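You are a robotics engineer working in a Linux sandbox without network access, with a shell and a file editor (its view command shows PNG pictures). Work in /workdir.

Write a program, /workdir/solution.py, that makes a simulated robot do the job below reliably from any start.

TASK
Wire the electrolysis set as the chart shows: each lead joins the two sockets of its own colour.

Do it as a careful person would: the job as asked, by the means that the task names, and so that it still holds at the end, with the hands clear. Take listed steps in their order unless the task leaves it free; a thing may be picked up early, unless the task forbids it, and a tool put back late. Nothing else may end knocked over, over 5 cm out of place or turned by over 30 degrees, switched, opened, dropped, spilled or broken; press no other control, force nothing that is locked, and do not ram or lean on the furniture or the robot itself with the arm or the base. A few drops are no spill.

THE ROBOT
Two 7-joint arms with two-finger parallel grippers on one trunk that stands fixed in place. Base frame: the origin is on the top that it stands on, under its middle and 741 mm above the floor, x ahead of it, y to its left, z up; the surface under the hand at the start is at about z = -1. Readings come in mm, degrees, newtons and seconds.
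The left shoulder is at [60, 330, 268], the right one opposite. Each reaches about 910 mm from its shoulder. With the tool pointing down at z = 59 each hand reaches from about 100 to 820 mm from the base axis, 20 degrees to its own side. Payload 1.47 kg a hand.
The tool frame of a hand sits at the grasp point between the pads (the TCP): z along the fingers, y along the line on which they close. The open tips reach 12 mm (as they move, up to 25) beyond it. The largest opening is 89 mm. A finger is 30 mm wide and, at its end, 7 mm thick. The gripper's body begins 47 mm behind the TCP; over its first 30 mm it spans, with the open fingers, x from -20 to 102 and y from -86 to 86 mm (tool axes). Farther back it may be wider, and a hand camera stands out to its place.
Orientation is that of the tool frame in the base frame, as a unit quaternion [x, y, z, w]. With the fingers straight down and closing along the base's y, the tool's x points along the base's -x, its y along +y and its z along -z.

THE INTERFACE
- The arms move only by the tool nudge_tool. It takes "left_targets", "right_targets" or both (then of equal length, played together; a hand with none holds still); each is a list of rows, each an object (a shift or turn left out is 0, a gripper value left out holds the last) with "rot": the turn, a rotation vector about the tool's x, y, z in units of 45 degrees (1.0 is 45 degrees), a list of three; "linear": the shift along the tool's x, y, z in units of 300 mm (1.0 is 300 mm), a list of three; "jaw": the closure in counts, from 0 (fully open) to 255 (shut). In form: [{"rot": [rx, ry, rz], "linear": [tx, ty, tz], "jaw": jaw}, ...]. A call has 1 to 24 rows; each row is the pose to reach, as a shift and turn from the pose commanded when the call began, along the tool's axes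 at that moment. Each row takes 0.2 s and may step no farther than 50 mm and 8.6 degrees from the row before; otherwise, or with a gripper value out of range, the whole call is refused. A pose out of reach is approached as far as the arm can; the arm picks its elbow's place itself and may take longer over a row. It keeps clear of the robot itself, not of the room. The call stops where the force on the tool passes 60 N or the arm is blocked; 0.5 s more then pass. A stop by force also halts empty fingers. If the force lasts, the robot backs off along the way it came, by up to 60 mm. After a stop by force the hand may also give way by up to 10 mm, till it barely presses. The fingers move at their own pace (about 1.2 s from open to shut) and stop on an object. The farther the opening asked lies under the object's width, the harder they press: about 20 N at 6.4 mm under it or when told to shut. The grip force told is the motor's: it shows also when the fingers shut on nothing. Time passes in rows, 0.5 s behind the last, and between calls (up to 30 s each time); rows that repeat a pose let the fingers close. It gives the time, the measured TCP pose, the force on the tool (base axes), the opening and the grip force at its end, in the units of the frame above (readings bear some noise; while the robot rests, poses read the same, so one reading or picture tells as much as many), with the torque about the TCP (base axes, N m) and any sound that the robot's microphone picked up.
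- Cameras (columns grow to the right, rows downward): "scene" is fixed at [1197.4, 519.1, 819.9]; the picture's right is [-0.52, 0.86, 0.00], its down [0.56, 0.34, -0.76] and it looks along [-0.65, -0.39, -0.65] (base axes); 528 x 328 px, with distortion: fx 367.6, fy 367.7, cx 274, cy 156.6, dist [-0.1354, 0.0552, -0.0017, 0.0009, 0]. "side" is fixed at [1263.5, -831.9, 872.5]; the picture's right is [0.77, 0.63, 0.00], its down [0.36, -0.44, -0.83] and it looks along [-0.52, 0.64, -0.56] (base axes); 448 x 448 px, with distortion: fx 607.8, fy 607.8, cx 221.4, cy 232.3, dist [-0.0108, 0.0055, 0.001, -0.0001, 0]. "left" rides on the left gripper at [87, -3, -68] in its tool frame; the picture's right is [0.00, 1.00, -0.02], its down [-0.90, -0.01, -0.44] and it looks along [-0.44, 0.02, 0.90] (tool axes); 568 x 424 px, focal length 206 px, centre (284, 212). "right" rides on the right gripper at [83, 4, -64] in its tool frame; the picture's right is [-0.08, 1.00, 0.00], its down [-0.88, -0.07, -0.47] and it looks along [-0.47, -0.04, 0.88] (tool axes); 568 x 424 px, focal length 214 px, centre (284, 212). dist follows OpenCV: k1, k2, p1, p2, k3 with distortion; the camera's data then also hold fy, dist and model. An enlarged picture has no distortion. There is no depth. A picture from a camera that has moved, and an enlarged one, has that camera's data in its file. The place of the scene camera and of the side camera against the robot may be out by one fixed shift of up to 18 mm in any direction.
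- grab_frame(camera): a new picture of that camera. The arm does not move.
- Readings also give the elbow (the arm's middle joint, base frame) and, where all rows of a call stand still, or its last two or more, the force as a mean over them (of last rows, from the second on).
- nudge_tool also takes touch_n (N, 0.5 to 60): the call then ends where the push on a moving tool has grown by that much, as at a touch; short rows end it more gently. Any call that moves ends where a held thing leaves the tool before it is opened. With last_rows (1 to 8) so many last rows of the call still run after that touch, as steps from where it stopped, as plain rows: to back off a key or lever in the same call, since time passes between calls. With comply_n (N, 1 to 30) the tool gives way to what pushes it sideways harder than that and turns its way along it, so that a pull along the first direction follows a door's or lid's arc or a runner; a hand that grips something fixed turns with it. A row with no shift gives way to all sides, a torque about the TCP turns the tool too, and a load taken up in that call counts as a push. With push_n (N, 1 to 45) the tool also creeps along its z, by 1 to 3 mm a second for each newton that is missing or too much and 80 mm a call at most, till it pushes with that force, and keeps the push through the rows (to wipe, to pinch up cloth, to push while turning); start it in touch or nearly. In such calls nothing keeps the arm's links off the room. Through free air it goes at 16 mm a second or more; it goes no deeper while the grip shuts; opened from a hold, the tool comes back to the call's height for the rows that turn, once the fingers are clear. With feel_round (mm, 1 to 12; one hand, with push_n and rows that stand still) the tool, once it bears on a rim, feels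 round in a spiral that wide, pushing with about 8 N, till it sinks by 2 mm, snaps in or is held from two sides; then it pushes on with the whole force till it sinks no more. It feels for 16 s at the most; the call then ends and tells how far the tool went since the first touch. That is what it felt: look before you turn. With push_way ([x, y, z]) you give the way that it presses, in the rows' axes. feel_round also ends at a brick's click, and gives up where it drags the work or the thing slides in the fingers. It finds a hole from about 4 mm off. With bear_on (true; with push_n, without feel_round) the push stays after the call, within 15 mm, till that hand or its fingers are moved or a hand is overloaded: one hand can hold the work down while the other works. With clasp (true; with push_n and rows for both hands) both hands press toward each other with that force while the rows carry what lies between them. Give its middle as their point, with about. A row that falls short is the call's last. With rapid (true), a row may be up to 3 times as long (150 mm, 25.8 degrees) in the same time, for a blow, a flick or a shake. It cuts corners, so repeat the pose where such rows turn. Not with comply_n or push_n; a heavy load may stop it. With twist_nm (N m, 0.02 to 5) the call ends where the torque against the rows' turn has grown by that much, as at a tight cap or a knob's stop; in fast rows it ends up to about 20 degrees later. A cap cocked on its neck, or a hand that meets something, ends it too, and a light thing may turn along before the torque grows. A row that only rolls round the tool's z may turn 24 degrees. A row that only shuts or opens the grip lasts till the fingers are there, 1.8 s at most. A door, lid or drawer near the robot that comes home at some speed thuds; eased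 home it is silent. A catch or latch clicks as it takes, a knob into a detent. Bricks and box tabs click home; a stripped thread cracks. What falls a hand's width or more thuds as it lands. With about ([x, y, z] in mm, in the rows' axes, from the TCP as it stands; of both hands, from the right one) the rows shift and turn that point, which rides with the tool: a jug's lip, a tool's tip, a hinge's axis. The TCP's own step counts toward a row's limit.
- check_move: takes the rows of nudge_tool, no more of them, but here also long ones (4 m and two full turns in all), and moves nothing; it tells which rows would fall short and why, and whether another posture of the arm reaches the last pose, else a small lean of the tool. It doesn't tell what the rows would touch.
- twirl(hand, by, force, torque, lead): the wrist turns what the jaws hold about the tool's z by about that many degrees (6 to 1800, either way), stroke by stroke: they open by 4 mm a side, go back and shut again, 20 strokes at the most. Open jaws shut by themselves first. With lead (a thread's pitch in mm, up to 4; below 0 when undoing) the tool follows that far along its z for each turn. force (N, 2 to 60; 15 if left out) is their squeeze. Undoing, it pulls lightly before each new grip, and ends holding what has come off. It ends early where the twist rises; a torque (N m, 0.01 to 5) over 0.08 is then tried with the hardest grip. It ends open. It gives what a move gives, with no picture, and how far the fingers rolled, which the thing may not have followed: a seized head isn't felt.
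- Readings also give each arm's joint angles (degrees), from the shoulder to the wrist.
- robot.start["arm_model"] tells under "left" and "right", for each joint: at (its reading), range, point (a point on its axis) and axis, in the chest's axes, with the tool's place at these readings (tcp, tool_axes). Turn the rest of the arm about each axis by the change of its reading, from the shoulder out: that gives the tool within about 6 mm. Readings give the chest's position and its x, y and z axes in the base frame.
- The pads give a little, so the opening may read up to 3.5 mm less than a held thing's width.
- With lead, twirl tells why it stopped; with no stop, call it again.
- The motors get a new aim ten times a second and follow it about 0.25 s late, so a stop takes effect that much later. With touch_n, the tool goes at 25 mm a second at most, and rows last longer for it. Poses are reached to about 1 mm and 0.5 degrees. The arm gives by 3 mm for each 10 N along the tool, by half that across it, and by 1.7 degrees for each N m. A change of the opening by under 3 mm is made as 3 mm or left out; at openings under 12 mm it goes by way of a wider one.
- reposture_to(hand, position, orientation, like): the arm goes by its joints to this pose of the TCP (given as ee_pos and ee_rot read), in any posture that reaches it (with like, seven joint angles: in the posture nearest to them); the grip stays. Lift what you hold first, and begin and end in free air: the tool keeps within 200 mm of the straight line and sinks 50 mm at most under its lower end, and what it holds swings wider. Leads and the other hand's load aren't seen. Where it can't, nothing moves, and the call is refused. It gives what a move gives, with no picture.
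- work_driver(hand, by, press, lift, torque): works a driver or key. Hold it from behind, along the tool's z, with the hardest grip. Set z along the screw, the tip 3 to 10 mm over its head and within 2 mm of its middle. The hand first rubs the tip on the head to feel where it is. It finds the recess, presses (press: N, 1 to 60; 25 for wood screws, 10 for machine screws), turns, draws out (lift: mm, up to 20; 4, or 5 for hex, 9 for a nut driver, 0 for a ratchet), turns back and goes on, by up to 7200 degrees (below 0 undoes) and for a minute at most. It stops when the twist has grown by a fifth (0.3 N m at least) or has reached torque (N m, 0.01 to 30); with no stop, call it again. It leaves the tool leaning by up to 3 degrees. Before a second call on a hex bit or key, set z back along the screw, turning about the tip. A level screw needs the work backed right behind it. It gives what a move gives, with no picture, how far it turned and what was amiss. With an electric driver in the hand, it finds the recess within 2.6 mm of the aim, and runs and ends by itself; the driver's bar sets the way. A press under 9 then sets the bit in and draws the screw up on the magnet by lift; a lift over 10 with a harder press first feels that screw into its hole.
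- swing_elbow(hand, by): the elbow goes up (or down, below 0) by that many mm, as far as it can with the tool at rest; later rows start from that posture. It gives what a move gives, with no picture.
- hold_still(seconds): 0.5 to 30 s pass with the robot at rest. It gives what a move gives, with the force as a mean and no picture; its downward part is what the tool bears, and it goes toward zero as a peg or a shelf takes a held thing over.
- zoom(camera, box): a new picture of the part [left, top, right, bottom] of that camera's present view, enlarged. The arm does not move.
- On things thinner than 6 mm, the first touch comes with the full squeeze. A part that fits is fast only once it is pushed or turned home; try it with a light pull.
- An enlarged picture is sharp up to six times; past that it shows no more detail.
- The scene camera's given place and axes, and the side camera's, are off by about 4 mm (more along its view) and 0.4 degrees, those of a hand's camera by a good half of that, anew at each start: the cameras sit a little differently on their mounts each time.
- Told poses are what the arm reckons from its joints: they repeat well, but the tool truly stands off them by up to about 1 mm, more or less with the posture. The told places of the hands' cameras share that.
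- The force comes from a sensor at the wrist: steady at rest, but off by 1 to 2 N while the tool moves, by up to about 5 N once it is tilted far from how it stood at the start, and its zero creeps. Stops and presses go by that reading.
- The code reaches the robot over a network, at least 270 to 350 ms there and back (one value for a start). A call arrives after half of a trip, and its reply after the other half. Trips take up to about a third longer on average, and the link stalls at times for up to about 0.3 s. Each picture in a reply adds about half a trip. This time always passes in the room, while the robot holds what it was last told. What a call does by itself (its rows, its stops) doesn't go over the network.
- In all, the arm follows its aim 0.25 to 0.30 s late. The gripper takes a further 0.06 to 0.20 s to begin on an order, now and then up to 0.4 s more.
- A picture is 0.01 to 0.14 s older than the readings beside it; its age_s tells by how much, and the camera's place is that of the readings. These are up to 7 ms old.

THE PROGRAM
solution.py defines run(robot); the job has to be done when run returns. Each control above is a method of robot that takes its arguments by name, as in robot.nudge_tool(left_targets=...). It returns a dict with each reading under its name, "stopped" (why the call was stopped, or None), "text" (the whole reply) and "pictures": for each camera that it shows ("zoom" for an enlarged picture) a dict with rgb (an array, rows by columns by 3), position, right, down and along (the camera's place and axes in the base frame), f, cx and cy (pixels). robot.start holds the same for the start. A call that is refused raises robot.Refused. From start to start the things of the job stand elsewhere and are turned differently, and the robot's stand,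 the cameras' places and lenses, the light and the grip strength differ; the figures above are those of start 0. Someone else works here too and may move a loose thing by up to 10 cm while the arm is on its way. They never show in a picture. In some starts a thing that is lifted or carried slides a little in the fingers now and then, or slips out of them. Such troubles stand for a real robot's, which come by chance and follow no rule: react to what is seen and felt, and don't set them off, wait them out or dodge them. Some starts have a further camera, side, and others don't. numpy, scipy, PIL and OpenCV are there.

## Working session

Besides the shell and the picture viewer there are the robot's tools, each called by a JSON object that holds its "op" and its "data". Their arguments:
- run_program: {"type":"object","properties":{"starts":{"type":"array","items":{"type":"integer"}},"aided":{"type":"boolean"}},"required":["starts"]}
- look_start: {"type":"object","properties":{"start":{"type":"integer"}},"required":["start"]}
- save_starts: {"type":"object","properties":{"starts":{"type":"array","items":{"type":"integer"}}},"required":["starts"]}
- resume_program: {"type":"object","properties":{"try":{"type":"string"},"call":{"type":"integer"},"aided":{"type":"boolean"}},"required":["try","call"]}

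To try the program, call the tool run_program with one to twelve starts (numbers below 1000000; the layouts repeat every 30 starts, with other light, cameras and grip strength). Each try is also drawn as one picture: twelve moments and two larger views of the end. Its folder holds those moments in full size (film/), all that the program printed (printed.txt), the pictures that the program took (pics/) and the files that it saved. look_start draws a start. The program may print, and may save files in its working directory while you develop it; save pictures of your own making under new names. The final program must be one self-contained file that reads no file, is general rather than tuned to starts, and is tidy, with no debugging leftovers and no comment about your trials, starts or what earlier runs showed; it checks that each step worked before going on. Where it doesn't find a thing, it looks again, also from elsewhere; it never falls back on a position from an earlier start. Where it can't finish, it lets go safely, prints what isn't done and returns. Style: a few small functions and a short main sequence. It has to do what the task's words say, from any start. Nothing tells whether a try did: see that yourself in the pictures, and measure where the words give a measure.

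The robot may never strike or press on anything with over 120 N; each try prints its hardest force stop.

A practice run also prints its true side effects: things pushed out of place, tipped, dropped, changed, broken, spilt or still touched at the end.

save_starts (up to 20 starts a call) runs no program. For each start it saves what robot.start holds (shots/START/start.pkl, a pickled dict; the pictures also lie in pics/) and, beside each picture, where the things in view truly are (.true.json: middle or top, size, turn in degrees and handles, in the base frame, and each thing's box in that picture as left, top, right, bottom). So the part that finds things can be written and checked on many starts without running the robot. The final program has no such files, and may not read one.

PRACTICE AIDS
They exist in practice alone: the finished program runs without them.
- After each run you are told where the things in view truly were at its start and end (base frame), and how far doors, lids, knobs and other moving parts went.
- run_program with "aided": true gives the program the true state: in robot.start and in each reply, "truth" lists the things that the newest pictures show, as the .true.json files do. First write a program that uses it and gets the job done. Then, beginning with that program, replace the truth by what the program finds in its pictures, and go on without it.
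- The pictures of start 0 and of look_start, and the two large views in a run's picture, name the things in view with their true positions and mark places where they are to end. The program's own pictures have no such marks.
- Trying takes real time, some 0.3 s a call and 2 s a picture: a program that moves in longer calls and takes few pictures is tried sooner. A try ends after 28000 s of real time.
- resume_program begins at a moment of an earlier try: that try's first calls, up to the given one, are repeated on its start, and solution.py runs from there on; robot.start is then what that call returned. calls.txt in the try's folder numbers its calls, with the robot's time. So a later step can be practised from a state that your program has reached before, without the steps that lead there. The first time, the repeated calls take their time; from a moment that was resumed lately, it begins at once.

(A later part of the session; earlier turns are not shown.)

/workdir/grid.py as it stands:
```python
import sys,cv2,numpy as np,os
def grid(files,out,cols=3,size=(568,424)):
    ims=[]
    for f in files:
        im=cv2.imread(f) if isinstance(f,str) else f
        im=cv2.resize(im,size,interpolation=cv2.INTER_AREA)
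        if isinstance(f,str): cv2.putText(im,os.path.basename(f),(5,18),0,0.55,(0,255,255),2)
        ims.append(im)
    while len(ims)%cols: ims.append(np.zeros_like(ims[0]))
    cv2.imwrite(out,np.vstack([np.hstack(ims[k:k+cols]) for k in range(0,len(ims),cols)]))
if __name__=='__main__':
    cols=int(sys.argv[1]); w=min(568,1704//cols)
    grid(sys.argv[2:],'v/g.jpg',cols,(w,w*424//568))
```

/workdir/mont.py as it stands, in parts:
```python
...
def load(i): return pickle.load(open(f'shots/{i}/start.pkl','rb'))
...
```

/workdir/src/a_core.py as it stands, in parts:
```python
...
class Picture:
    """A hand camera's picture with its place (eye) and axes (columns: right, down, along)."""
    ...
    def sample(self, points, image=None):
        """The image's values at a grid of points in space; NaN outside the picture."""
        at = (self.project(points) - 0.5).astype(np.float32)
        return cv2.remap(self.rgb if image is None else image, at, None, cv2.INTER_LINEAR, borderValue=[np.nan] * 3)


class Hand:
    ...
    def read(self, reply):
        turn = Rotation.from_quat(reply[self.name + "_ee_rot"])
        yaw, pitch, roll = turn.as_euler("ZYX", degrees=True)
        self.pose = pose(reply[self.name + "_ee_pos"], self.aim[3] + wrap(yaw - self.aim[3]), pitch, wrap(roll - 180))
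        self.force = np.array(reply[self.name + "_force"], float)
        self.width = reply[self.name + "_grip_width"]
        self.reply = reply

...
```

{"op": "run_program", "data": {"starts": [2,6,13,17,20,25,27,28], "aided": true}}

```text
start 2: the program ran to its end; ended at 90 s after 54 calls; force stops 0; side effects: none; picture: runs/012_start2/film.png
truly, at the start (base frame, mm): red lead middle [601.0, 329.0, 1.0]; red plug middle [653.0, 218.0, 2.0], turned 14.0 degrees; red plug middle [628.0, 252.0, 2.0], turned 35.0 degrees; yellow lead middle [696.0, -119.0, -2.0]; yellow plug middle [717.0, -205.0, 2.0], turned 173.0 degrees; yellow plug middle [692.0, -251.0, 2.0], turned -27.0 degrees; blue lead middle [569.0, -152.0, 2.0]; blue plug middle [647.0, -237.0, 1.0], turned -153.0 degrees; blue plug middle [563.0, -260.0, 2.0], turned 49.0 degrees; black lead middle [558.0, 412.0, -2.0]; black plug middle [610.0, 322.0, 2.0], turned -2.0 degrees; black plug middle [518.0, 299.0, 2.0], turned -14.0 degrees; foot switch middle [473.0, -166.0, 37.0], turned 97.0 degrees; battery block middle [460.0, -61.0, 36.0], turned 97.0 degrees; electrolysis unit middle [439.0, 102.0, 47.0], turned 97.0 degrees; hand electrode middle [418.0, 265.0, 42.0], turned 97.0 degrees
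truly, at the end (base frame, mm): red lead middle [601.0, 329.0, 1.0]; red plug middle [653.0, 218.0, 2.0], turned 14.0 degrees; red plug middle [628.0, 252.0, 2.0], turned 35.0 degrees; yellow lead middle [696.0, -119.0, -2.0]; yellow plug middle [717.0, -205.0, 2.0], turned 173.0 degrees; yellow plug middle [692.0, -251.0, 2.0], turned -27.0 degrees; blue lead middle [569.0, -152.0, 2.0]; blue plug middle [647.0, -237.0, 1.0], turned -153.0 degrees; blue plug middle [563.0, -260.0, 2.0], turned 49.0 degrees; black lead middle [558.0, 412.0, -2.0]; black plug middle [610.0, 322.0, 2.0], turned -2.0 degrees; black plug middle [518.0, 299.0, 2.0], turned -14.0 degrees; hand electrode middle [418.0, 265.0, 42.0], turned 97.0 degrees; needle dock middle [405.0, 370.0, 65.0], turned 97.0 degrees; foot switch middle [473.0, -166.0, 37.0], turned 97.0 degrees; electrolysis unit middle [439.0, 102.0, 47.0], turned 97.0 degrees

start 6: the program ran to its end; ended at 91 s after 54 calls; force stops 0; side effects: none; picture: runs/012_start6/film.png
truly, at the start (base frame, mm): red lead middle [612.0, 140.0, 0.0]; red plug middle [657.0, 44.0, 3.0], turned -161.0 degrees; red plug middle [618.0, 32.0, 3.0], turned 16.0 degrees; yellow lead middle [613.0, -387.0, 0.0]; yellow plug middle [630.0, -475.0, 3.0], turned 170.0 degrees; yellow plug middle [608.0, -517.0, 3.0], turned -2.0 degrees; blue lead middle [515.0, -354.0, 1.0]; blue plug middle [529.0, -462.0, 3.0], turned -179.0 degrees; blue plug middle [507.0, -452.0, 3.0], turned 7.0 degrees; black lead middle [601.0, 221.0, 0.0]; black plug middle [627.0, 120.0, 3.0], turned -2.0 degrees; black plug middle [565.0, 116.0, 3.0], turned -12.0 degrees; hand electrode middle [428.0, 55.0, 44.0], turned 82.0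 degrees; needle dock middle [444.0, 162.0, 67.0], turned 82.0 degrees; battery block middle [380.0, -276.0, 38.0], turned 82.0 degrees; foot switch middle [365.0, -383.0, 39.0], turned 82.0 degrees
truly, at the end (base frame, mm): red lead middle [612.0, 140.0, 0.0]; red plug middle [657.0, 44.0, 3.0], turned -161.0 degrees; red plug middle [618.0, 32.0, 3.0], turned 16.0 degrees; yellow lead middle [613.0, -387.0, 0.0]; yellow plug middle [630.0, -475.0, 3.0], turned 170.0 degrees; yellow plug middle [608.0, -517.0, 3.0], turned -2.0 degrees; blue lead middle [515.0, -354.0, 1.0]; blue plug middle [529.0, -462.0, 3.0], turned -179.0 degrees; blue plug middle [507.0, -452.0, 3.0], turned 7.0 degrees; black lead middle [601.0, 221.0, 0.0]; black plug middle [627.0, 120.0, 3.0], turned -2.0 degrees; black plug middle [565.0, 116.0, 3.0], turned -12.0 degrees; battery block middle [380.0, -276.0, 38.0], turned 82.0 degrees; foot switch middle [365.0, -383.0, 39.0], turned 82.0 degrees; needle dock middle [444.0, 162.0, 67.0], turned 82.0 degrees; electrolysis unit middle [404.0, -110.0, 49.0], turned 82.0 degrees

start 13: the program ran to its end; ended at 95 s after 54 calls; force stops 0; side effects: none; picture: runs/012_start13/film.png
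truly, at the start (base frame, mm): red lead middle [613.0, 106.0, -5.0]; red plug middle [573.0, 32.0, -2.0], turned 27.0 degrees; red plug middle [586.0, 2.0, -3.0], turned -86.0 degrees; yellow lead middle [657.0, -425.0, -7.0]; yellow plug middle [676.0, -546.0, -3.0], turned -29.0 degrees; yellow plug middle [622.0, -527.0, -3.0], turned -14.0 degrees; blue lead middle [545.0, -434.0, -5.0]; blue plug middle [500.0, -534.0, -3.0], turned -24.0 degrees; blue plug middle [527.0, -523.0, -3.0], turned -20.0 degrees; black lead middle [586.0, 176.0, -6.0]; black plug middle [655.0, 93.0, -3.0], turned 148.0 degrees; black plug middle [608.0, 76.0, -3.0], turned 162.0 degrees; battery block middle [393.0, -246.0, 30.0], turned 88.0 degrees; foot switch middle [389.0, -348.0, 31.0], turned 88.0 degrees; electrolysis unit middle [400.0, -89.0, 41.0], turned 88.0 degrees; hand electrode middle [406.0, 68.0, 36.0], turned 88.0 degrees
truly, at the end (base frame, mm): red lead middle [613.0, 106.0, -5.0]; red plug middle [573.0, 32.0, -2.0], turned 27.0 degrees; red plug middle [586.0, 2.0, -3.0], turned -86.0 degrees; yellow lead middle [657.0, -425.0, -7.0]; yellow plug middle [676.0, -546.0, -3.0], turned -29.0 degrees; yellow plug middle [622.0, -527.0, -3.0], turned -14.0 degrees; blue lead middle [545.0, -434.0, -5.0]; blue plug middle [500.0, -534.0, -3.0], turned -24.0 degrees; blue plug middle [527.0, -523.0, -3.0], turned -20.0 degrees; black lead middle [586.0, 176.0, -6.0]; black plug middle [655.0, 93.0, -3.0], turned 148.0 degrees; black plug middle [608.0, 76.0, -3.0], turned 162.0 degrees; foot switch middle [389.0, -348.0, 31.0], turned 88.0 degrees; battery block middle [393.0, -246.0, 30.0], turned 88.0 degrees; needle dock middle [410.0, 170.0, 58.0],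 turned 88.0 degrees; electrolysis unit middle [400.0, -89.0, 41.0], turned 88.0 degrees

start 17: the program ran to its end; ended at 88 s after 54 calls; force stops 0; side effects: none; picture: runs/012_start17/film.png
truly, at the start (base frame, mm): red lead middle [620.0, 229.0, -5.0]; red plug middle [687.0, 147.0, -2.0], turned -156.0 degrees; red plug middle [608.0, 111.0, -2.0], turned 8.0 degrees; yellow lead middle [783.0, -253.0, -11.0]; yellow plug middle [754.0, -353.0, 0.0], turned 159.0 degrees; yellow plug middle [710.0, -347.0, -2.0], turned 151.0 degrees; blue lead middle [567.0, -291.0, -5.0]; blue plug middle [624.0, -381.0, -2.0], turned -154.0 degrees; blue plug middle [587.0, -397.0, -2.0], turned -158.0 degrees; black lead middle [598.0, 347.0, -5.0]; black plug middle [666.0, 255.0, -2.0], turned -155.0 degrees; black plug middle [531.0, 239.0, -2.0], turned -26.0 degrees; hand electrode middle [440.0, 154.0, 38.0], turned 99.0 degrees; needle dock middle [422.0, 261.0, 60.0], turned 99.0 degrees; electrolysis unit middle [467.0, -10.0, 44.0], turned 99.0 degrees; wiring chart middle [232.0, 1.0, 123.0], turned 84.0 degrees
truly, at the end (base frame, mm): red lead middle [620.0, 229.0, -5.0]; red plug middle [687.0, 147.0, -2.0], turned -156.0 degrees; red plug middle [608.0, 111.0, -2.0], turned 8.0 degrees; yellow lead middle [783.0, -253.0, -11.0]; yellow plug middle [754.0, -353.0, 0.0], turned 159.0 degrees; yellow plug middle [710.0, -347.0, -2.0], turned 151.0 degrees; blue lead middle [567.0, -291.0, -5.0]; blue plug middle [624.0, -381.0, -2.0], turned -154.0 degrees; blue plug middle [587.0, -397.0, -2.0], turned -158.0 degrees; black lead middle [598.0, 347.0, -5.0]; black plug middle [666.0, 255.0, -2.0], turned -155.0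 degrees; black plug middle [531.0, 239.0, -2.0], turned -26.0 degrees; foot switch middle [505.0, -280.0, 36.0], turned 98.0 degrees; needle dock middle [422.0, 261.0, 60.0], turned 99.0 degrees; battery block middle [489.0, -175.0, 35.0], turned 98.0 degrees; hand electrode middle [440.0, 154.0, 38.0], turned 99.0 degrees

start 20: the program ran to its end; ended at 95 s after 54 calls; force stops 0; side effects: none; picture: runs/012_start20/film.png
truly, at the start (base frame, mm): red lead middle [612.0, 150.0, -5.0]; red plug middle [672.0, 64.0, -3.0], turned -152.0 degrees; red plug middle [636.0, 46.0, -3.0], turned 22.0 degrees; yellow lead middle [563.0, -408.0, -6.0]; yellow plug middle [540.0, -514.0, -3.0], turned -34.0 degrees; yellow plug middle [488.0, -505.0, -3.0], turned -33.0 degrees; blue lead middle [633.0, -359.0, -6.0]; blue plug middle [621.0, -474.0, -3.0], turned 156.0 degrees; blue plug middle [558.0, -431.0, -3.0], turned -27.0 degrees; black lead middle [565.0, 148.0, -6.0]; black plug middle [540.0, 86.0, -3.0], turned -29.0 degrees; black plug middle [555.0, 25.0, -3.0], turned -17.0 degrees; hand electrode middle [424.0, 70.0, 37.0], turned 93.0 degrees; foot switch middle [448.0, -351.0, 32.0], turned 93.0 degrees; needle dock middle [419.0, 174.0, 59.0], turned 93.0 degrees; battery block middle [442.0, -248.0, 31.0], turned 93.0 degrees
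truly, at the end (base frame, mm): red lead middle [612.0, 150.0, -5.0]; red plug middle [672.0, 64.0, -3.0], turned -152.0 degrees; red plug middle [636.0, 46.0, -3.0], turned 22.0 degrees; yellow lead middle [563.0, -408.0, -6.0]; yellow plug middle [540.0, -514.0, -3.0], turned -34.0 degrees; yellow plug middle [488.0, -505.0, -3.0], turned -33.0 degrees; blue lead middle [633.0, -359.0, -6.0]; blue plug middle [621.0, -474.0, -3.0], turned 156.0 degrees; blue plug middle [558.0, -431.0, -3.0], turned -27.0 degrees; black lead middle [565.0, 148.0, -6.0]; black plug middle [540.0, 86.0, -3.0], turned -29.0 degrees; black plug middle [555.0, 25.0, -3.0], turned -17.0 degrees; foot switch middle [448.0, -351.0, 32.0], turned 93.0 degrees; battery block middle [442.0, -248.0, 31.0], turned 93.0 degrees; needle dock middle [419.0, 174.0, 59.0], turned 93.0 degrees; electrolysis unit middle [433.0, -89.0, 42.0], turned 93.0 degrees

start 25: the program ran to its end; ended at 97 s after 54 calls; force stops 0; side effects: none; picture: runs/012_start25/film.png
truly, at the start (base frame, mm): red lead middle [483.0, 264.0, -4.0]; red plug middle [561.0, 193.0, -1.0], turned -136.0 degrees; red plug middle [530.0, 167.0, -1.0], turned 39.0 degrees; yellow lead middle [603.0, -247.0, -1.0]; yellow plug middle [669.0, -357.0, -1.0], turned -142.0 degrees; yellow plug middle [665.0, -306.0, -1.0], turned 120.0 degrees; blue lead middle [559.0, -233.0, -4.0]; blue plug middle [583.0, -314.0, -1.0], turned 158.0 degrees; blue plug middle [543.0, -350.0, -1.0], turned -16.0 degrees; black lead middle [486.0, 338.0, -4.0]; black plug middle [513.0, 237.0, -1.0], turned 11.0 degrees; black plug middle [473.0, 233.0, 3.0], turned -96.0 degrees; battery block middle [382.0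, -94.0, 33.0], turned 95.0 degrees; foot switch middle [392.0, -200.0, 34.0], turned 95.0 degrees; wiring chart middle [183.0, 9.0, 122.0], turned 92.0 degrees; hand electrode middle [351.0, 234.0, 39.0], turned 95.0 degrees
truly, at the end (base frame, mm): red lead middle [483.0, 264.0, -4.0]; red plug middle [561.0, 193.0, -1.0], turned -136.0 degrees; red plug middle [530.0, 167.0, -1.0], turned 39.0 degrees; yellow lead middle [603.0, -247.0, -1.0]; yellow plug middle [669.0, -357.0, -1.0], turned -142.0 degrees; yellow plug middle [665.0, -306.0, -1.0], turned 120.0 degrees; blue lead middle [559.0, -233.0, -4.0]; blue plug middle [583.0, -314.0, -1.0], turned 158.0 degrees; blue plug middle [543.0, -350.0, -1.0], turned -16.0 degrees; black lead middle [486.0, 338.0, -4.0]; black plug middle [513.0, 237.0, -1.0], turned 11.0 degrees; black plug middle [473.0, 233.0, 3.0], turned -96.0 degrees; needle dock middle [341.0, 340.0, 62.0], turned 95.0 degrees; foot switch middle [392.0, -200.0, 34.0], turned 95.0 degrees; hand electrode middle [351.0, 234.0, 39.0], turned 95.0 degrees; battery block middle [382.0, -94.0, 33.0], turned 95.0 degrees

start 27: the program ran to its end; ended at 87 s after 54 calls; force stops 0; side effects: none; picture: runs/012_start27/film.png
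truly, at the start (base frame, mm): red lead middle [621.0, 362.0, 3.0]; red plug middle [690.0, 278.0, 5.0], turned -165.0 degrees; red plug middle [650.0, 263.0, 5.0], turned 24.0 degrees; yellow lead middle [623.0, -244.0, 2.0]; yellow plug middle [660.0, -362.0, 5.0], turned -15.0 degrees; yellow plug middle [602.0, -349.0, 5.0], turned -4.0 degrees; blue lead middle [503.0, -209.0, 3.0]; blue plug middle [561.0, -293.0, 5.0], turned -133.0 degrees; blue plug middle [525.0, -312.0, 5.0], turned 25.0 degrees; black lead middle [654.0, 304.0, 3.0]; black plug middle [645.0, 204.0, 8.0], turned 130.0 degrees; black plug middle [612.0, 217.0, 5.0], turned -177.0 degrees; hand electrode middle [441.0, 224.0, 44.0], turned 83.0 degrees; needle dock middle [454.0, 329.0, 66.0], turned 83.0 degrees; battery block middle [400.0, -101.0, 39.0], turned 83.0 degrees; foot switch middle [387.0, -206.0, 39.0], turned 83.0 degrees
truly, at the end (base frame, mm): red lead middle [621.0, 362.0, 3.0]; red plug middle [690.0, 278.0, 5.0], turned -165.0 degrees; red plug middle [650.0, 263.0, 5.0], turned 24.0 degrees; yellow lead middle [623.0, -244.0, 2.0]; yellow plug middle [660.0, -362.0, 5.0], turned -15.0 degrees; yellow plug middle [602.0, -349.0, 5.0], turned -4.0 degrees; blue lead middle [503.0, -209.0, 3.0]; blue plug middle [561.0, -293.0, 5.0], turned -133.0 degrees; blue plug middle [525.0, -312.0, 5.0], turned 25.0 degrees; black lead middle [654.0, 304.0, 3.0]; black plug middle [645.0, 204.0, 8.0], turned 130.0 degrees; black plug middle [612.0, 217.0, 5.0], turned -177.0 degrees; needle dock middle [454.0, 329.0, 66.0], turned 83.0 degrees; hand electrode middle [441.0, 224.0, 44.0], turned 83.0 degrees; foot switch middle [387.0, -206.0, 39.0], turned 83.0 degrees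; battery block middle [400.0, -101.0, 39.0], turned 83.0 degrees

start 28: the program ran to its end; ended at 86 s after 54 calls; force stops 0; side effects: none; picture: runs/012_start28/film.png
truly, at the start (base frame, mm): red lead middle [632.0, 259.0, 0.0]; red plug middle [609.0, 155.0, 2.0], turned -22.0 degrees; red plug middle [572.0, 169.0, 2.0], turned -22.0 degrees; yellow lead middle [605.0, -205.0, 2.0]; yellow plug middle [683.0, -248.0, 2.0], turned -172.0 degrees; yellow plug middle [625.0, -348.0, 2.0], turned -173.0 degrees; blue lead middle [585.0, -246.0, 0.0]; blue plug middle [567.0, -359.0, 2.0], turned 12.0 degrees; blue plug middle [582.0, -323.0, 4.0], turned -179.0 degrees; black lead middle [668.0, 330.0, -1.0]; black plug middle [663.0, 202.0, 2.0], turned 172.0 degrees; black plug middle [569.0, 287.0, 2.0], turned -159.0 degrees; battery block middle [422.0, -111.0, 36.0], turned 91.0 degrees; hand electrode middle [418.0, 223.0, 42.0], turned 91.0 degrees; foot switch middle [424.0, -219.0, 37.0], turned 91.0 degrees; electrolysis unit middle [420.0, 56.0, 47.0], turned 91.0 degrees
truly, at the end (base frame, mm): red lead middle [632.0, 259.0, 0.0]; red plug middle [609.0, 155.0, 2.0], turned -22.0 degrees; red plug middle [572.0, 169.0, 2.0], turned -22.0 degrees; yellow lead middle [605.0, -205.0, 2.0]; yellow plug middle [683.0, -248.0, 2.0], turned -172.0 degrees; yellow plug middle [625.0, -348.0, 2.0], turned -173.0 degrees; blue lead middle [585.0, -246.0, 0.0]; blue plug middle [567.0, -359.0, 2.0], turned 12.0 degrees; blue plug middle [582.0, -323.0, 4.0], turned -179.0 degrees; black lead middle [668.0, 330.0, -1.0]; black plug middle [663.0, 202.0, 2.0], turned 172.0 degrees; black plug middle [569.0, 287.0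, 2.0], turned -159.0 degrees; needle dock middle [417.0, 331.0, 65.0], turned 91.0 degrees; foot switch middle [424.0, -219.0, 37.0], turned 91.0 degrees; hand electrode middle [418.0, 223.0, 42.0], turned 91.0 degrees; battery block middle [422.0, -111.0, 36.0], turned 91.0 degrees
```

```bash
cd /workdir; python3 - <<'E'
import pickle,glob
from grid import grid
ims=[]
for f in sorted(glob.glob('runs/012_*/data.pkl'))[:5]:
    d=pickle.load(open(f,'rb'))
    ims+=[d[k]['rgb'][...,::-1] for k in ('lefttopz','righttopz','leftcal','leftsock-163_-1','leftsock-69_1')]
grid(ims,'v/g.jpg',5,(340,254))
E
```

```text
(no output)
```

View /workdir/v/g.jpg

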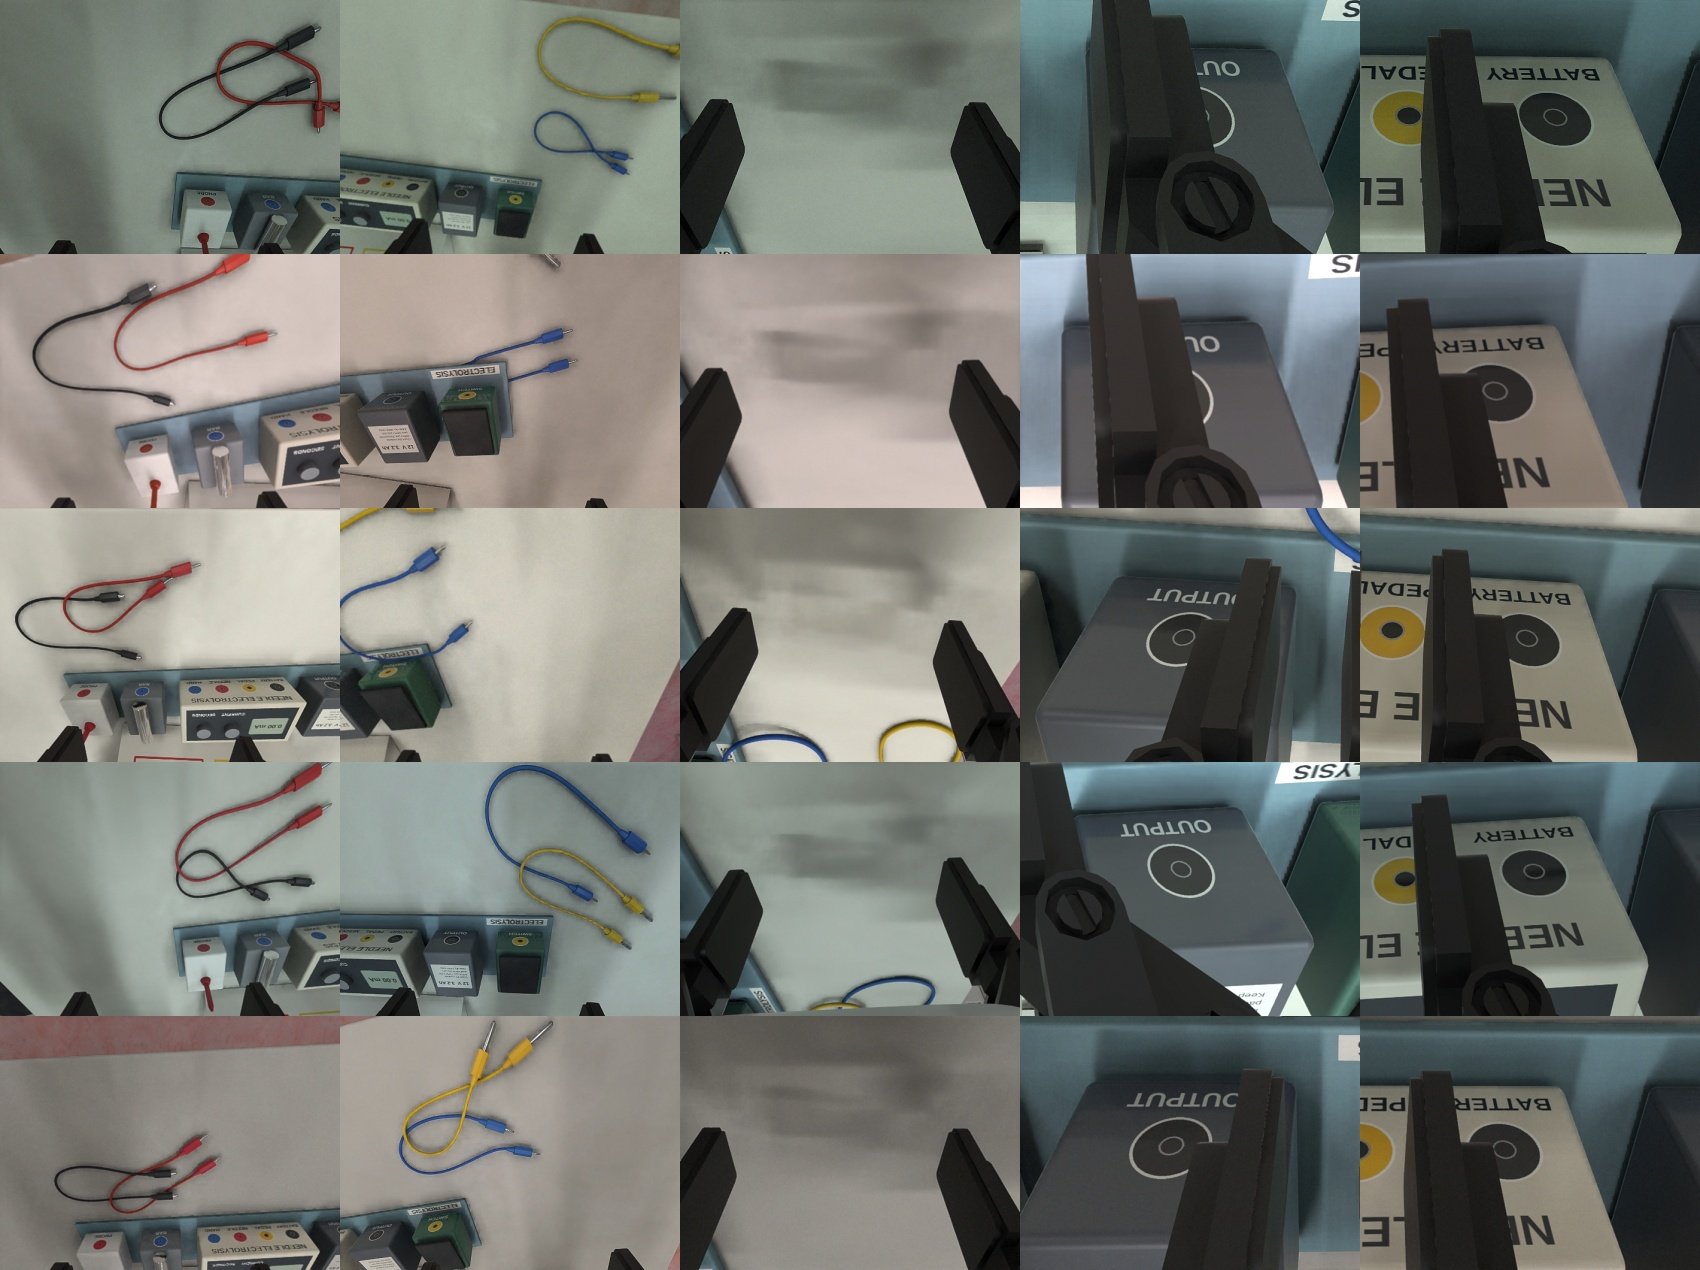

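```bash
cd /workdir; cat > dev.py <<'E'
import pickle,glob,numpy as np,cv2,os
np.set_printoptions(precision=2,suppress=True,linewidth=170)
for f in sorted(glob.glob('src/[a-z]_*.py')): exec(compile(open(f).read(),f,'exec'))
def P(d): return Picture(d,d['eye'],d['frame'])
def data(pat='012_*'): return {f.split('start')[1].split('/')[0]:pickle.load(open(f,'rb')) for f in sorted(glob.glob(f'runs/{pat}/data.pkl'))}
def u8(a): return np.nan_to_num(a).clip(0,255).astype(np.uint8)
E
cat > t1.py <<'E'
from dev import *
D=data()
ims=[]
for k,d in D.items():
    for h in ('left','right'):
        c=d[h+'cal'];p=Picture(c,c['teye'],c['tframe'])
        print(k,h,c['teye'],c['width'],d[h+'touch'][2], [t['foot_top_z'][0] for n,t in d['truth'].items() if 'board' in n or 'chart' in n])
        for s in (-1,1):
            X,Z=np.meshgrid(np.arange(-25,25,.25),np.arange(-25,25,.25))
            im=u8(p.sample(np.stack([X,0*X+s*44.4,Z],-1))*2)[...,::-1].copy()
            cv2.line(im,(40,0),(40,200),(0,255,0));cv2.line(im,(0,148),(200,148),(0,255,0));cv2.line(im,(160,0),(160,200),(0,255,0))
            ims.append(im)
cv2.imwrite('v/a.png',np.vstack([np.hstack(ims[k:k+8]) for k in range(0,16,8)]))
E
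python3 t1.py
```

```text
13 left [ 87.07  -1.07 -66.37] 88.8 3.2 [-10.0]
13 right [ 87.1   0.5 -65.7] 88.8 3.4 [-10.0]
17 left [ 83.7   2.4 -65.5] 88.7 4.1 [-8.0, -8.0]
17 right [ 89.6    1.28 -68.7 ] 88.7 3.8 [-8.0, -8.0]
2 left [ 86.7    1.23 -66.  ] 88.8 7.4 [-5.0]
2 right [ 92.09   4.48 -66.5 ] 88.8 6.7 [-5.0]
20 left [ 83.29   4.4  -64.49] 88.8 2.5 [-10.0]
20 right [ 85.1   6.  -67.4] 88.8 2.9 [-10.0]
25 left [ 86.2  -4.  -63.8] 88.8 4.2 [-8.0, -8.0]
25 right [ 93.2  -3.6 -68.5] 88.8 4.2 [-8.0, -8.0]
27 left [ 84.   -2.  -66.4] 88.9 11.6 [-1.0]
27 right [ 93.8    0.01 -67.1 ] 88.9 11.2 [-1.0]
28 left [ 93.    -1.09 -68.7 ] 88.8 7.6 [-5.0]
28 right [ 84.1  -0.4 -63.2] 88.8 8.5 [-5.0]
6 left [ 86.2   -1.83 -64.7 ] 88.8 8.5 [-3.0]
6 right [ 85.2   5.5 -67.5] 88.8 8.9 [-3.0]
```

View /workdir/v/a.png

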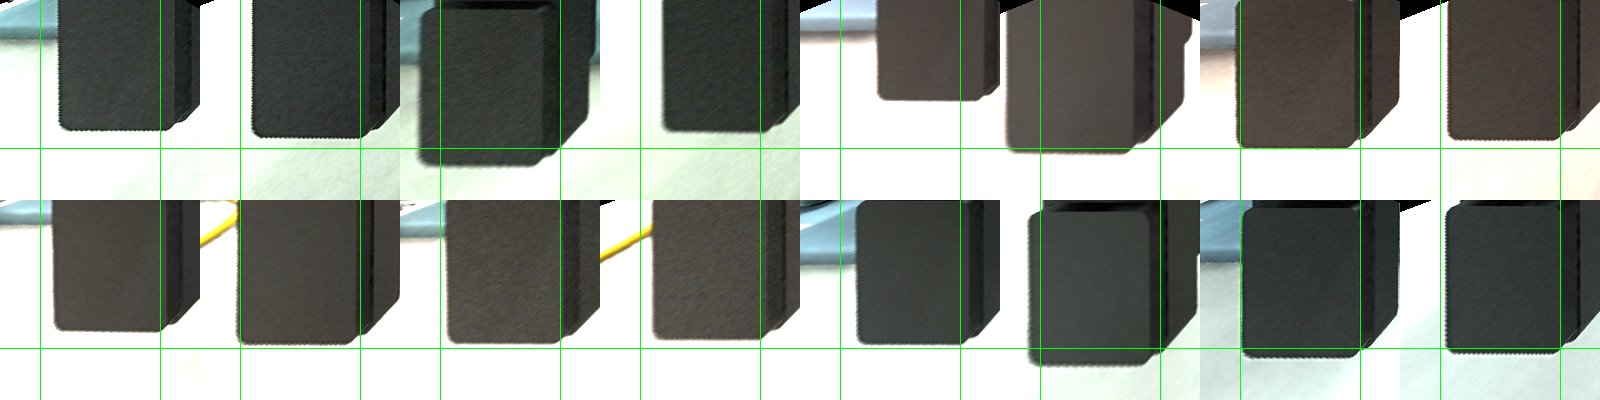

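```bash
cd /workdir && ls && cat src/a_core.py && cat src/collect.py && cat dev.py grid.py tr.py util.py && cat t1.py
```

```text
base.py
dev.py
grid.py
kin.py
mont.py
pics
runs
shots
solution.py
src
start0
t1.py
tr.py
util.py
v
import cv2
import numpy as np
from scipy import ndimage
from scipy.optimize import least_squares
from scipy.spatial.transform import Rotation

UP = np.array([0.0, 0.0, 1.0])


class Trouble(Exception):
    """A step did not work out."""


def wrap(degrees):
    return (degrees + 180.0) % 360.0 - 180.0


def heading(degrees):
    """Level unit vector at this angle from the base's x."""
    return np.array([np.cos(np.radians(degrees)), np.sin(np.radians(degrees)), 0.0])


def pose(place, yaw, pitch=0.0, roll=0.0):
    """Tool pose. At zero angles the fingers point down and the hand's camera is on the +x side."""
    return np.array([*place, yaw, pitch, roll], float)


def axes(p):
    return Rotation.from_euler("ZYX", [p[3], p[4], p[5] + 180.0], degrees=True)


class Picture:
    """A hand camera's picture with its place (eye) and axes (columns: right, down, along)."""

    def __init__(self, data, eye, frame):
        self.rgb = np.asarray(data["rgb"], np.float32)
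        self.f, self.centre = data["f"], np.array([data["cx"], data["cy"]])
        self.size = np.array(self.rgb.shape[1::-1])
        self.eye, self.frame = eye, frame

    def project(self, points):
        seen = (np.asarray(points) - self.eye) @ self.frame
        return self.centre + self.f * seen[..., :2] / np.maximum(seen[..., 2:], 1.0)

    def sample(self, points, image=None):
        """The image's values at a grid of points in space; NaN outside the picture."""
        at = (self.project(points) - 0.5).astype(np.float32)
        return cv2.remap(self.rgb if image is None else image, at, None, cv2.INTER_LINEAR, borderValue=[np.nan] * 3)


class Hand:
    """One arm with its gripper and camera; aim is the pose that it was last told."""

    def __init__(self, robot, name):
        self.robot, self.name = robot, name
        self.side = 1 if name == "left" else -1
        self.aim = pose([0, 0, 0], self.side * robot.start[name + "_joint angles"][6])
        self.read(robot.start)
        self.aim = self.pose.copy()
        lens = robot.start["pictures"].get(name) or robot.grab_frame(camera=name)["pictures"][name]
        inward = axes(self.pose).inv()
        self.lens = lens
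        self.eye = self.told_eye = inward.apply(lens["position"] - self.pose[:3])
        self.frame = inward.apply([lens["right"], lens["down"], lens["along"]]).T

    def read(self, reply):
        turn = Rotation.from_quat(reply[self.name + "_ee_rot"])
        yaw, pitch, roll = turn.as_euler("ZYX", degrees=True)
        self.pose = pose(reply[self.name + "_ee_pos"], self.aim[3] + wrap(yaw - self.aim[3]), pitch, wrap(roll - 180))
        self.force = np.array(reply[self.name + "_force"], float)
        self.width = reply[self.name + "_grip_width"]
        self.reply = reply

    def rows(self, poses, width=None):
        inward = axes(self.aim).inv()
        jaw = {} if width is None else {"jaw": int(round(255 * (1 - width / 89.0)))}
        return [{"linear": (inward.apply(p[:3] - self.aim[:3]) / 300).tolist(),
                 "rot": ((inward * axes(p)).as_rotvec(degrees=True) / 45).tolist(), **jaw} for p in poses]

    def arrive(self, reply, aim):
        """Takes in the reply to a move; tells whether the move ran to its end."""
        self.aim = aim.copy()
        self.read(reply)
        whole = not reply["stopped"] and f"{self.name} hand out of reach" not in reply["text"]
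        if not whole:
            self.aim = self.pose.copy()
        return whole

    def move(self, *stations, step=40.0, width=None, **options):
        """Goes through the stations in straight lines; False if it was stopped or fell short."""
        poses, last = [], self.aim
        for station in stations:
            way = station - last
            count = int(max(1, np.ceil(np.linalg.norm(way[:3]) / step), np.ceil(np.abs(way[3:]).sum() / 8)))
            poses += [last + way * k / count for k in range(1, count + 1)]
            last = station
        for k in range(0, len(poses), 20):
            part = poses[k:k + 20]
            reply = self.robot.nudge_tool(**{self.name + "_targets": self.rows(part, width)}, **options)
            if not self.arrive(reply, part[-1]):
                return False
        return True

    def grip(self, width):
        self.move(self.aim, self.aim, width=width)

    def picture(self, data):
        turn = axes(self.pose)
        return Picture(data, self.pose[:3] + turn.apply(self.eye), turn.as_matrix() @ self.frame)

    def look(self, at=None, times=1.0):
        """A new picture: the whole view, or the part round a point enlarged."""
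        if at is None:
            reply = self.robot.grab_frame(camera=self.name)
        else:
            view = self.picture(self.lens)
            half = view.size / times / 2
            middle = np.clip(view.project(at), half, view.size - half)
            reply = self.robot.zoom(camera=self.name, box=[int(round(v)) for v in (*(middle - half), *(middle + half))])
        data = reply["pictures"][self.name if at is None else "zoom"]
        frame = np.array([data["right"], data["down"], data["along"]]).T
        return Picture(data, data["position"] + axes(self.pose).apply(self.eye - self.told_eye), frame)

import pickle
def run(robot):
    hands = [Hand(robot, 'left'), Hand(robot, 'right')]
    out = {}
    def keep(k, h, p):
        out[h.name + k] = dict(rgb=p.rgb.astype(np.uint8), f=p.f, cx=p.centre[0], cy=p.centre[1], eye=p.eye, frame=p.frame, pose=h.pose, width=h.width, teye=h.eye, tframe=h.frame)
    truth = {}
    def note(r):
        for t in r['truth']: truth[t['name'] + (str(t['centre']) if 'plug' in t['name'] else '')] = t
    note(robot.start)
    for h in hands:
        h.move(pose([480, 300 * h.side, 300], h.aim[3]), pose([520, 330 * h.side, 280], 0))
    for h in hands:
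        s = h.side
        h.move(pose([570, 280 * s - 50, 230], 0, 8))
        keep('top', h, h.look())
        keep('topz', h, h.look([560, 280 * s - 50, 0], 1.6))
        h.move(pose([570, 100 * s, 230], 0, 8)); note(h.reply)
        keep('front', h, h.look())
        keep('frontz', h, h.look([560, 100 * s, 0], 1.6))
        h.move(pose([570, 0, 200], 0)); note(h.reply)
        off = {'foot switch': -268, 'battery block': -163, 'electrolysis unit': 0, 'hand electrode': 163, 'needle dock': 268}
        n = [k for k in off if k in truth][0]; yaw = truth[n]['yaw'] - 90
        mid = np.array(truth[n]['centre']) - off[n] * heading(yaw + 90) + 48 * heading(yaw); mid[2] = 38
        spot = mid + 110 * heading(yaw) - 60 * heading(yaw + 90)
        h.move(pose([*spot[:2], 100], yaw + 90), pose([*spot[:2], 30], yaw + 90))
        keep('cal', h, h.look(h.pose[:3] + [0, 0, -12], 2))
        h.move(pose([*spot[:2], -5], yaw + 90), step=3, touch_n=3)
        out[h.name + 'touch'] = h.pose.copy()
        h.move(pose([*spot[:2], 100], yaw)); h.grip(14)
        for v in ((-163, -69, 268) if s > 0 else (-268, -23, 163)):
            sock = mid + v * heading(yaw + 90)
            for k in (-1, 1):
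                h.move(pose(sock + 62 * heading(yaw) + 45 * k * heading(yaw + 90) + 75 * UP, yaw))
                keep('sock%d_%d' % (v, k), h, h.look(sock, 5)); out[h.name + 'sock%d_%d' % (v, k)]['guess'] = (sock, yaw)
        note(h.reply)
        h.move(pose([580, -0, 200], 0), pose([520, 330 * s, 280], 0))
    out['truth'] = truth
    pickle.dump(out, open('data.pkl', 'wb'))
import pickle,glob,numpy as np,cv2,os
np.set_printoptions(precision=2,suppress=True,linewidth=170)
for f in sorted(glob.glob('src/[a-z]_*.py')): exec(compile(open(f).read(),f,'exec'))
def P(d): return Picture(d,d['eye'],d['frame'])
def data(pat='012_*'): return {f.split('start')[1].split('/')[0]:pickle.load(open(f,'rb')) for f in sorted(glob.glob(f'runs/{pat}/data.pkl'))}
def u8(a): return np.nan_to_num(a).clip(0,255).astype(np.uint8)
import sys,cv2,numpy as np,os
def grid(files,out,cols=3,size=(568,424)):
    ims=[]
    for f in files:
        im=cv2.imread(f) if isinstance(f,str) else f
        im=cv2.resize(im,size,interpolation=cv2.INTER_AREA)
        if isinstance(f,str): cv2.putText(im,os.path.basename(f),(5,18),0,0.55,(0,255,255),2)
        ims.append(im)
    while len(ims)%cols: ims.append(np.zeros_like(ims[0]))
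    cv2.imwrite(out,np.vstack([np.hstack(ims[k:k+cols]) for k in range(0,len(ims),cols)]))
if __name__=='__main__':
    cols=int(sys.argv[1]); w=min(568,1704//cols)
    grid(sys.argv[2:],'v/g.jpg',cols,(w,w*424//568))
import json,glob,numpy as np
def truth(i):
    out={}
    for f in glob.glob(f'shots/{i}/pics/*.true.json'):
        for t in json.load(open(f))['things']:
            out[(t['name'],tuple(t['centre']))]=t
    return list(out.values())
if __name__=='__main__':
  for i in range(40):
    T=truth(i)
    s=''
    for n in ('foot switch','battery block','hand electrode','needle dock'):
        t=([t for t in T if t['name']==n]+[dict(centre=[0],yaw=0,size=0,foot_top_z=0)])[0]; s+=f" {[int(v) for v in t['centre']]}/{t['yaw']:.0f}"
    print(i,s,t['size'],t['foot_top_z'], set(t['name'] for t in T if 'plug' not in t['name'] and 'lead' not in t['name'])-{'foot switch','battery block','hand electrode','needle dock'})
    print('     ',' '.join(f"{t['name'][:3]}{[int(v) for v in t['centre']]}{t['size'][2]:.0f}" for t in sorted(T,key=lambda t:t['name']) if 'plug' in t['name']).replace(', ',','))
import json,cv2,numpy as np
def pic(path):
    d=json.load(open(path.replace('.png','.json')))
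    d={k:(np.array(v) if isinstance(v,list) else v) for k,v in d.items()}
    d['rgb']=cv2.imread(path)[...,::-1].copy(); return d
def ray(c,u,v):
    d=c['along']+c['right']*(u-c['cx'])/c['f']+c['down']*(v-c['cy'])/c['f']; return d/np.linalg.norm(d)
def tri(obs):
    A=np.zeros((3,3));b=np.zeros(3)
    for c,u,v in obs:
        d=ray(c,u,v);M=np.eye(3)-np.outer(d,d);A+=M;b+=M@c['position']
    return np.linalg.solve(A,b)
def onplane(c,u,v,p,n):
    d=ray(c,u,v);n=np.array(n,float); return c['position']+d*((np.array(p)-c['position'])@n)/(d@n)
from dev import *
D=data()
ims=[]
for k,d in D.items():
    for h in ('left','right'):
        c=d[h+'cal'];p=Picture(c,c['teye'],c['tframe'])
        print(k,h,c['teye'],c['width'],d[h+'touch'][2], [t['foot_top_z'][0] for n,t in d['truth'].items() if 'board' in n or 'chart' in n])
        for s in (-1,1):
            X,Z=np.meshgrid(np.arange(-25,25,.25),np.arange(-25,25,.25))
            im=u8(p.sample(np.stack([X,0*X+s*44.4,Z],-1))*2)[...,::-1].copy()
            cv2.line(im,(40,0),(40,200),(0,255,0));cv2.line(im,(0,148),(200,148),(0,255,0));cv2.line(im,(160,0),(160,200),(0,255,0))
            ims.append(im)
cv2.imwrite('v/a.png',np.vstack([np.hstack(ims[k:k+8]) for k in range(0,16,8)]))
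```

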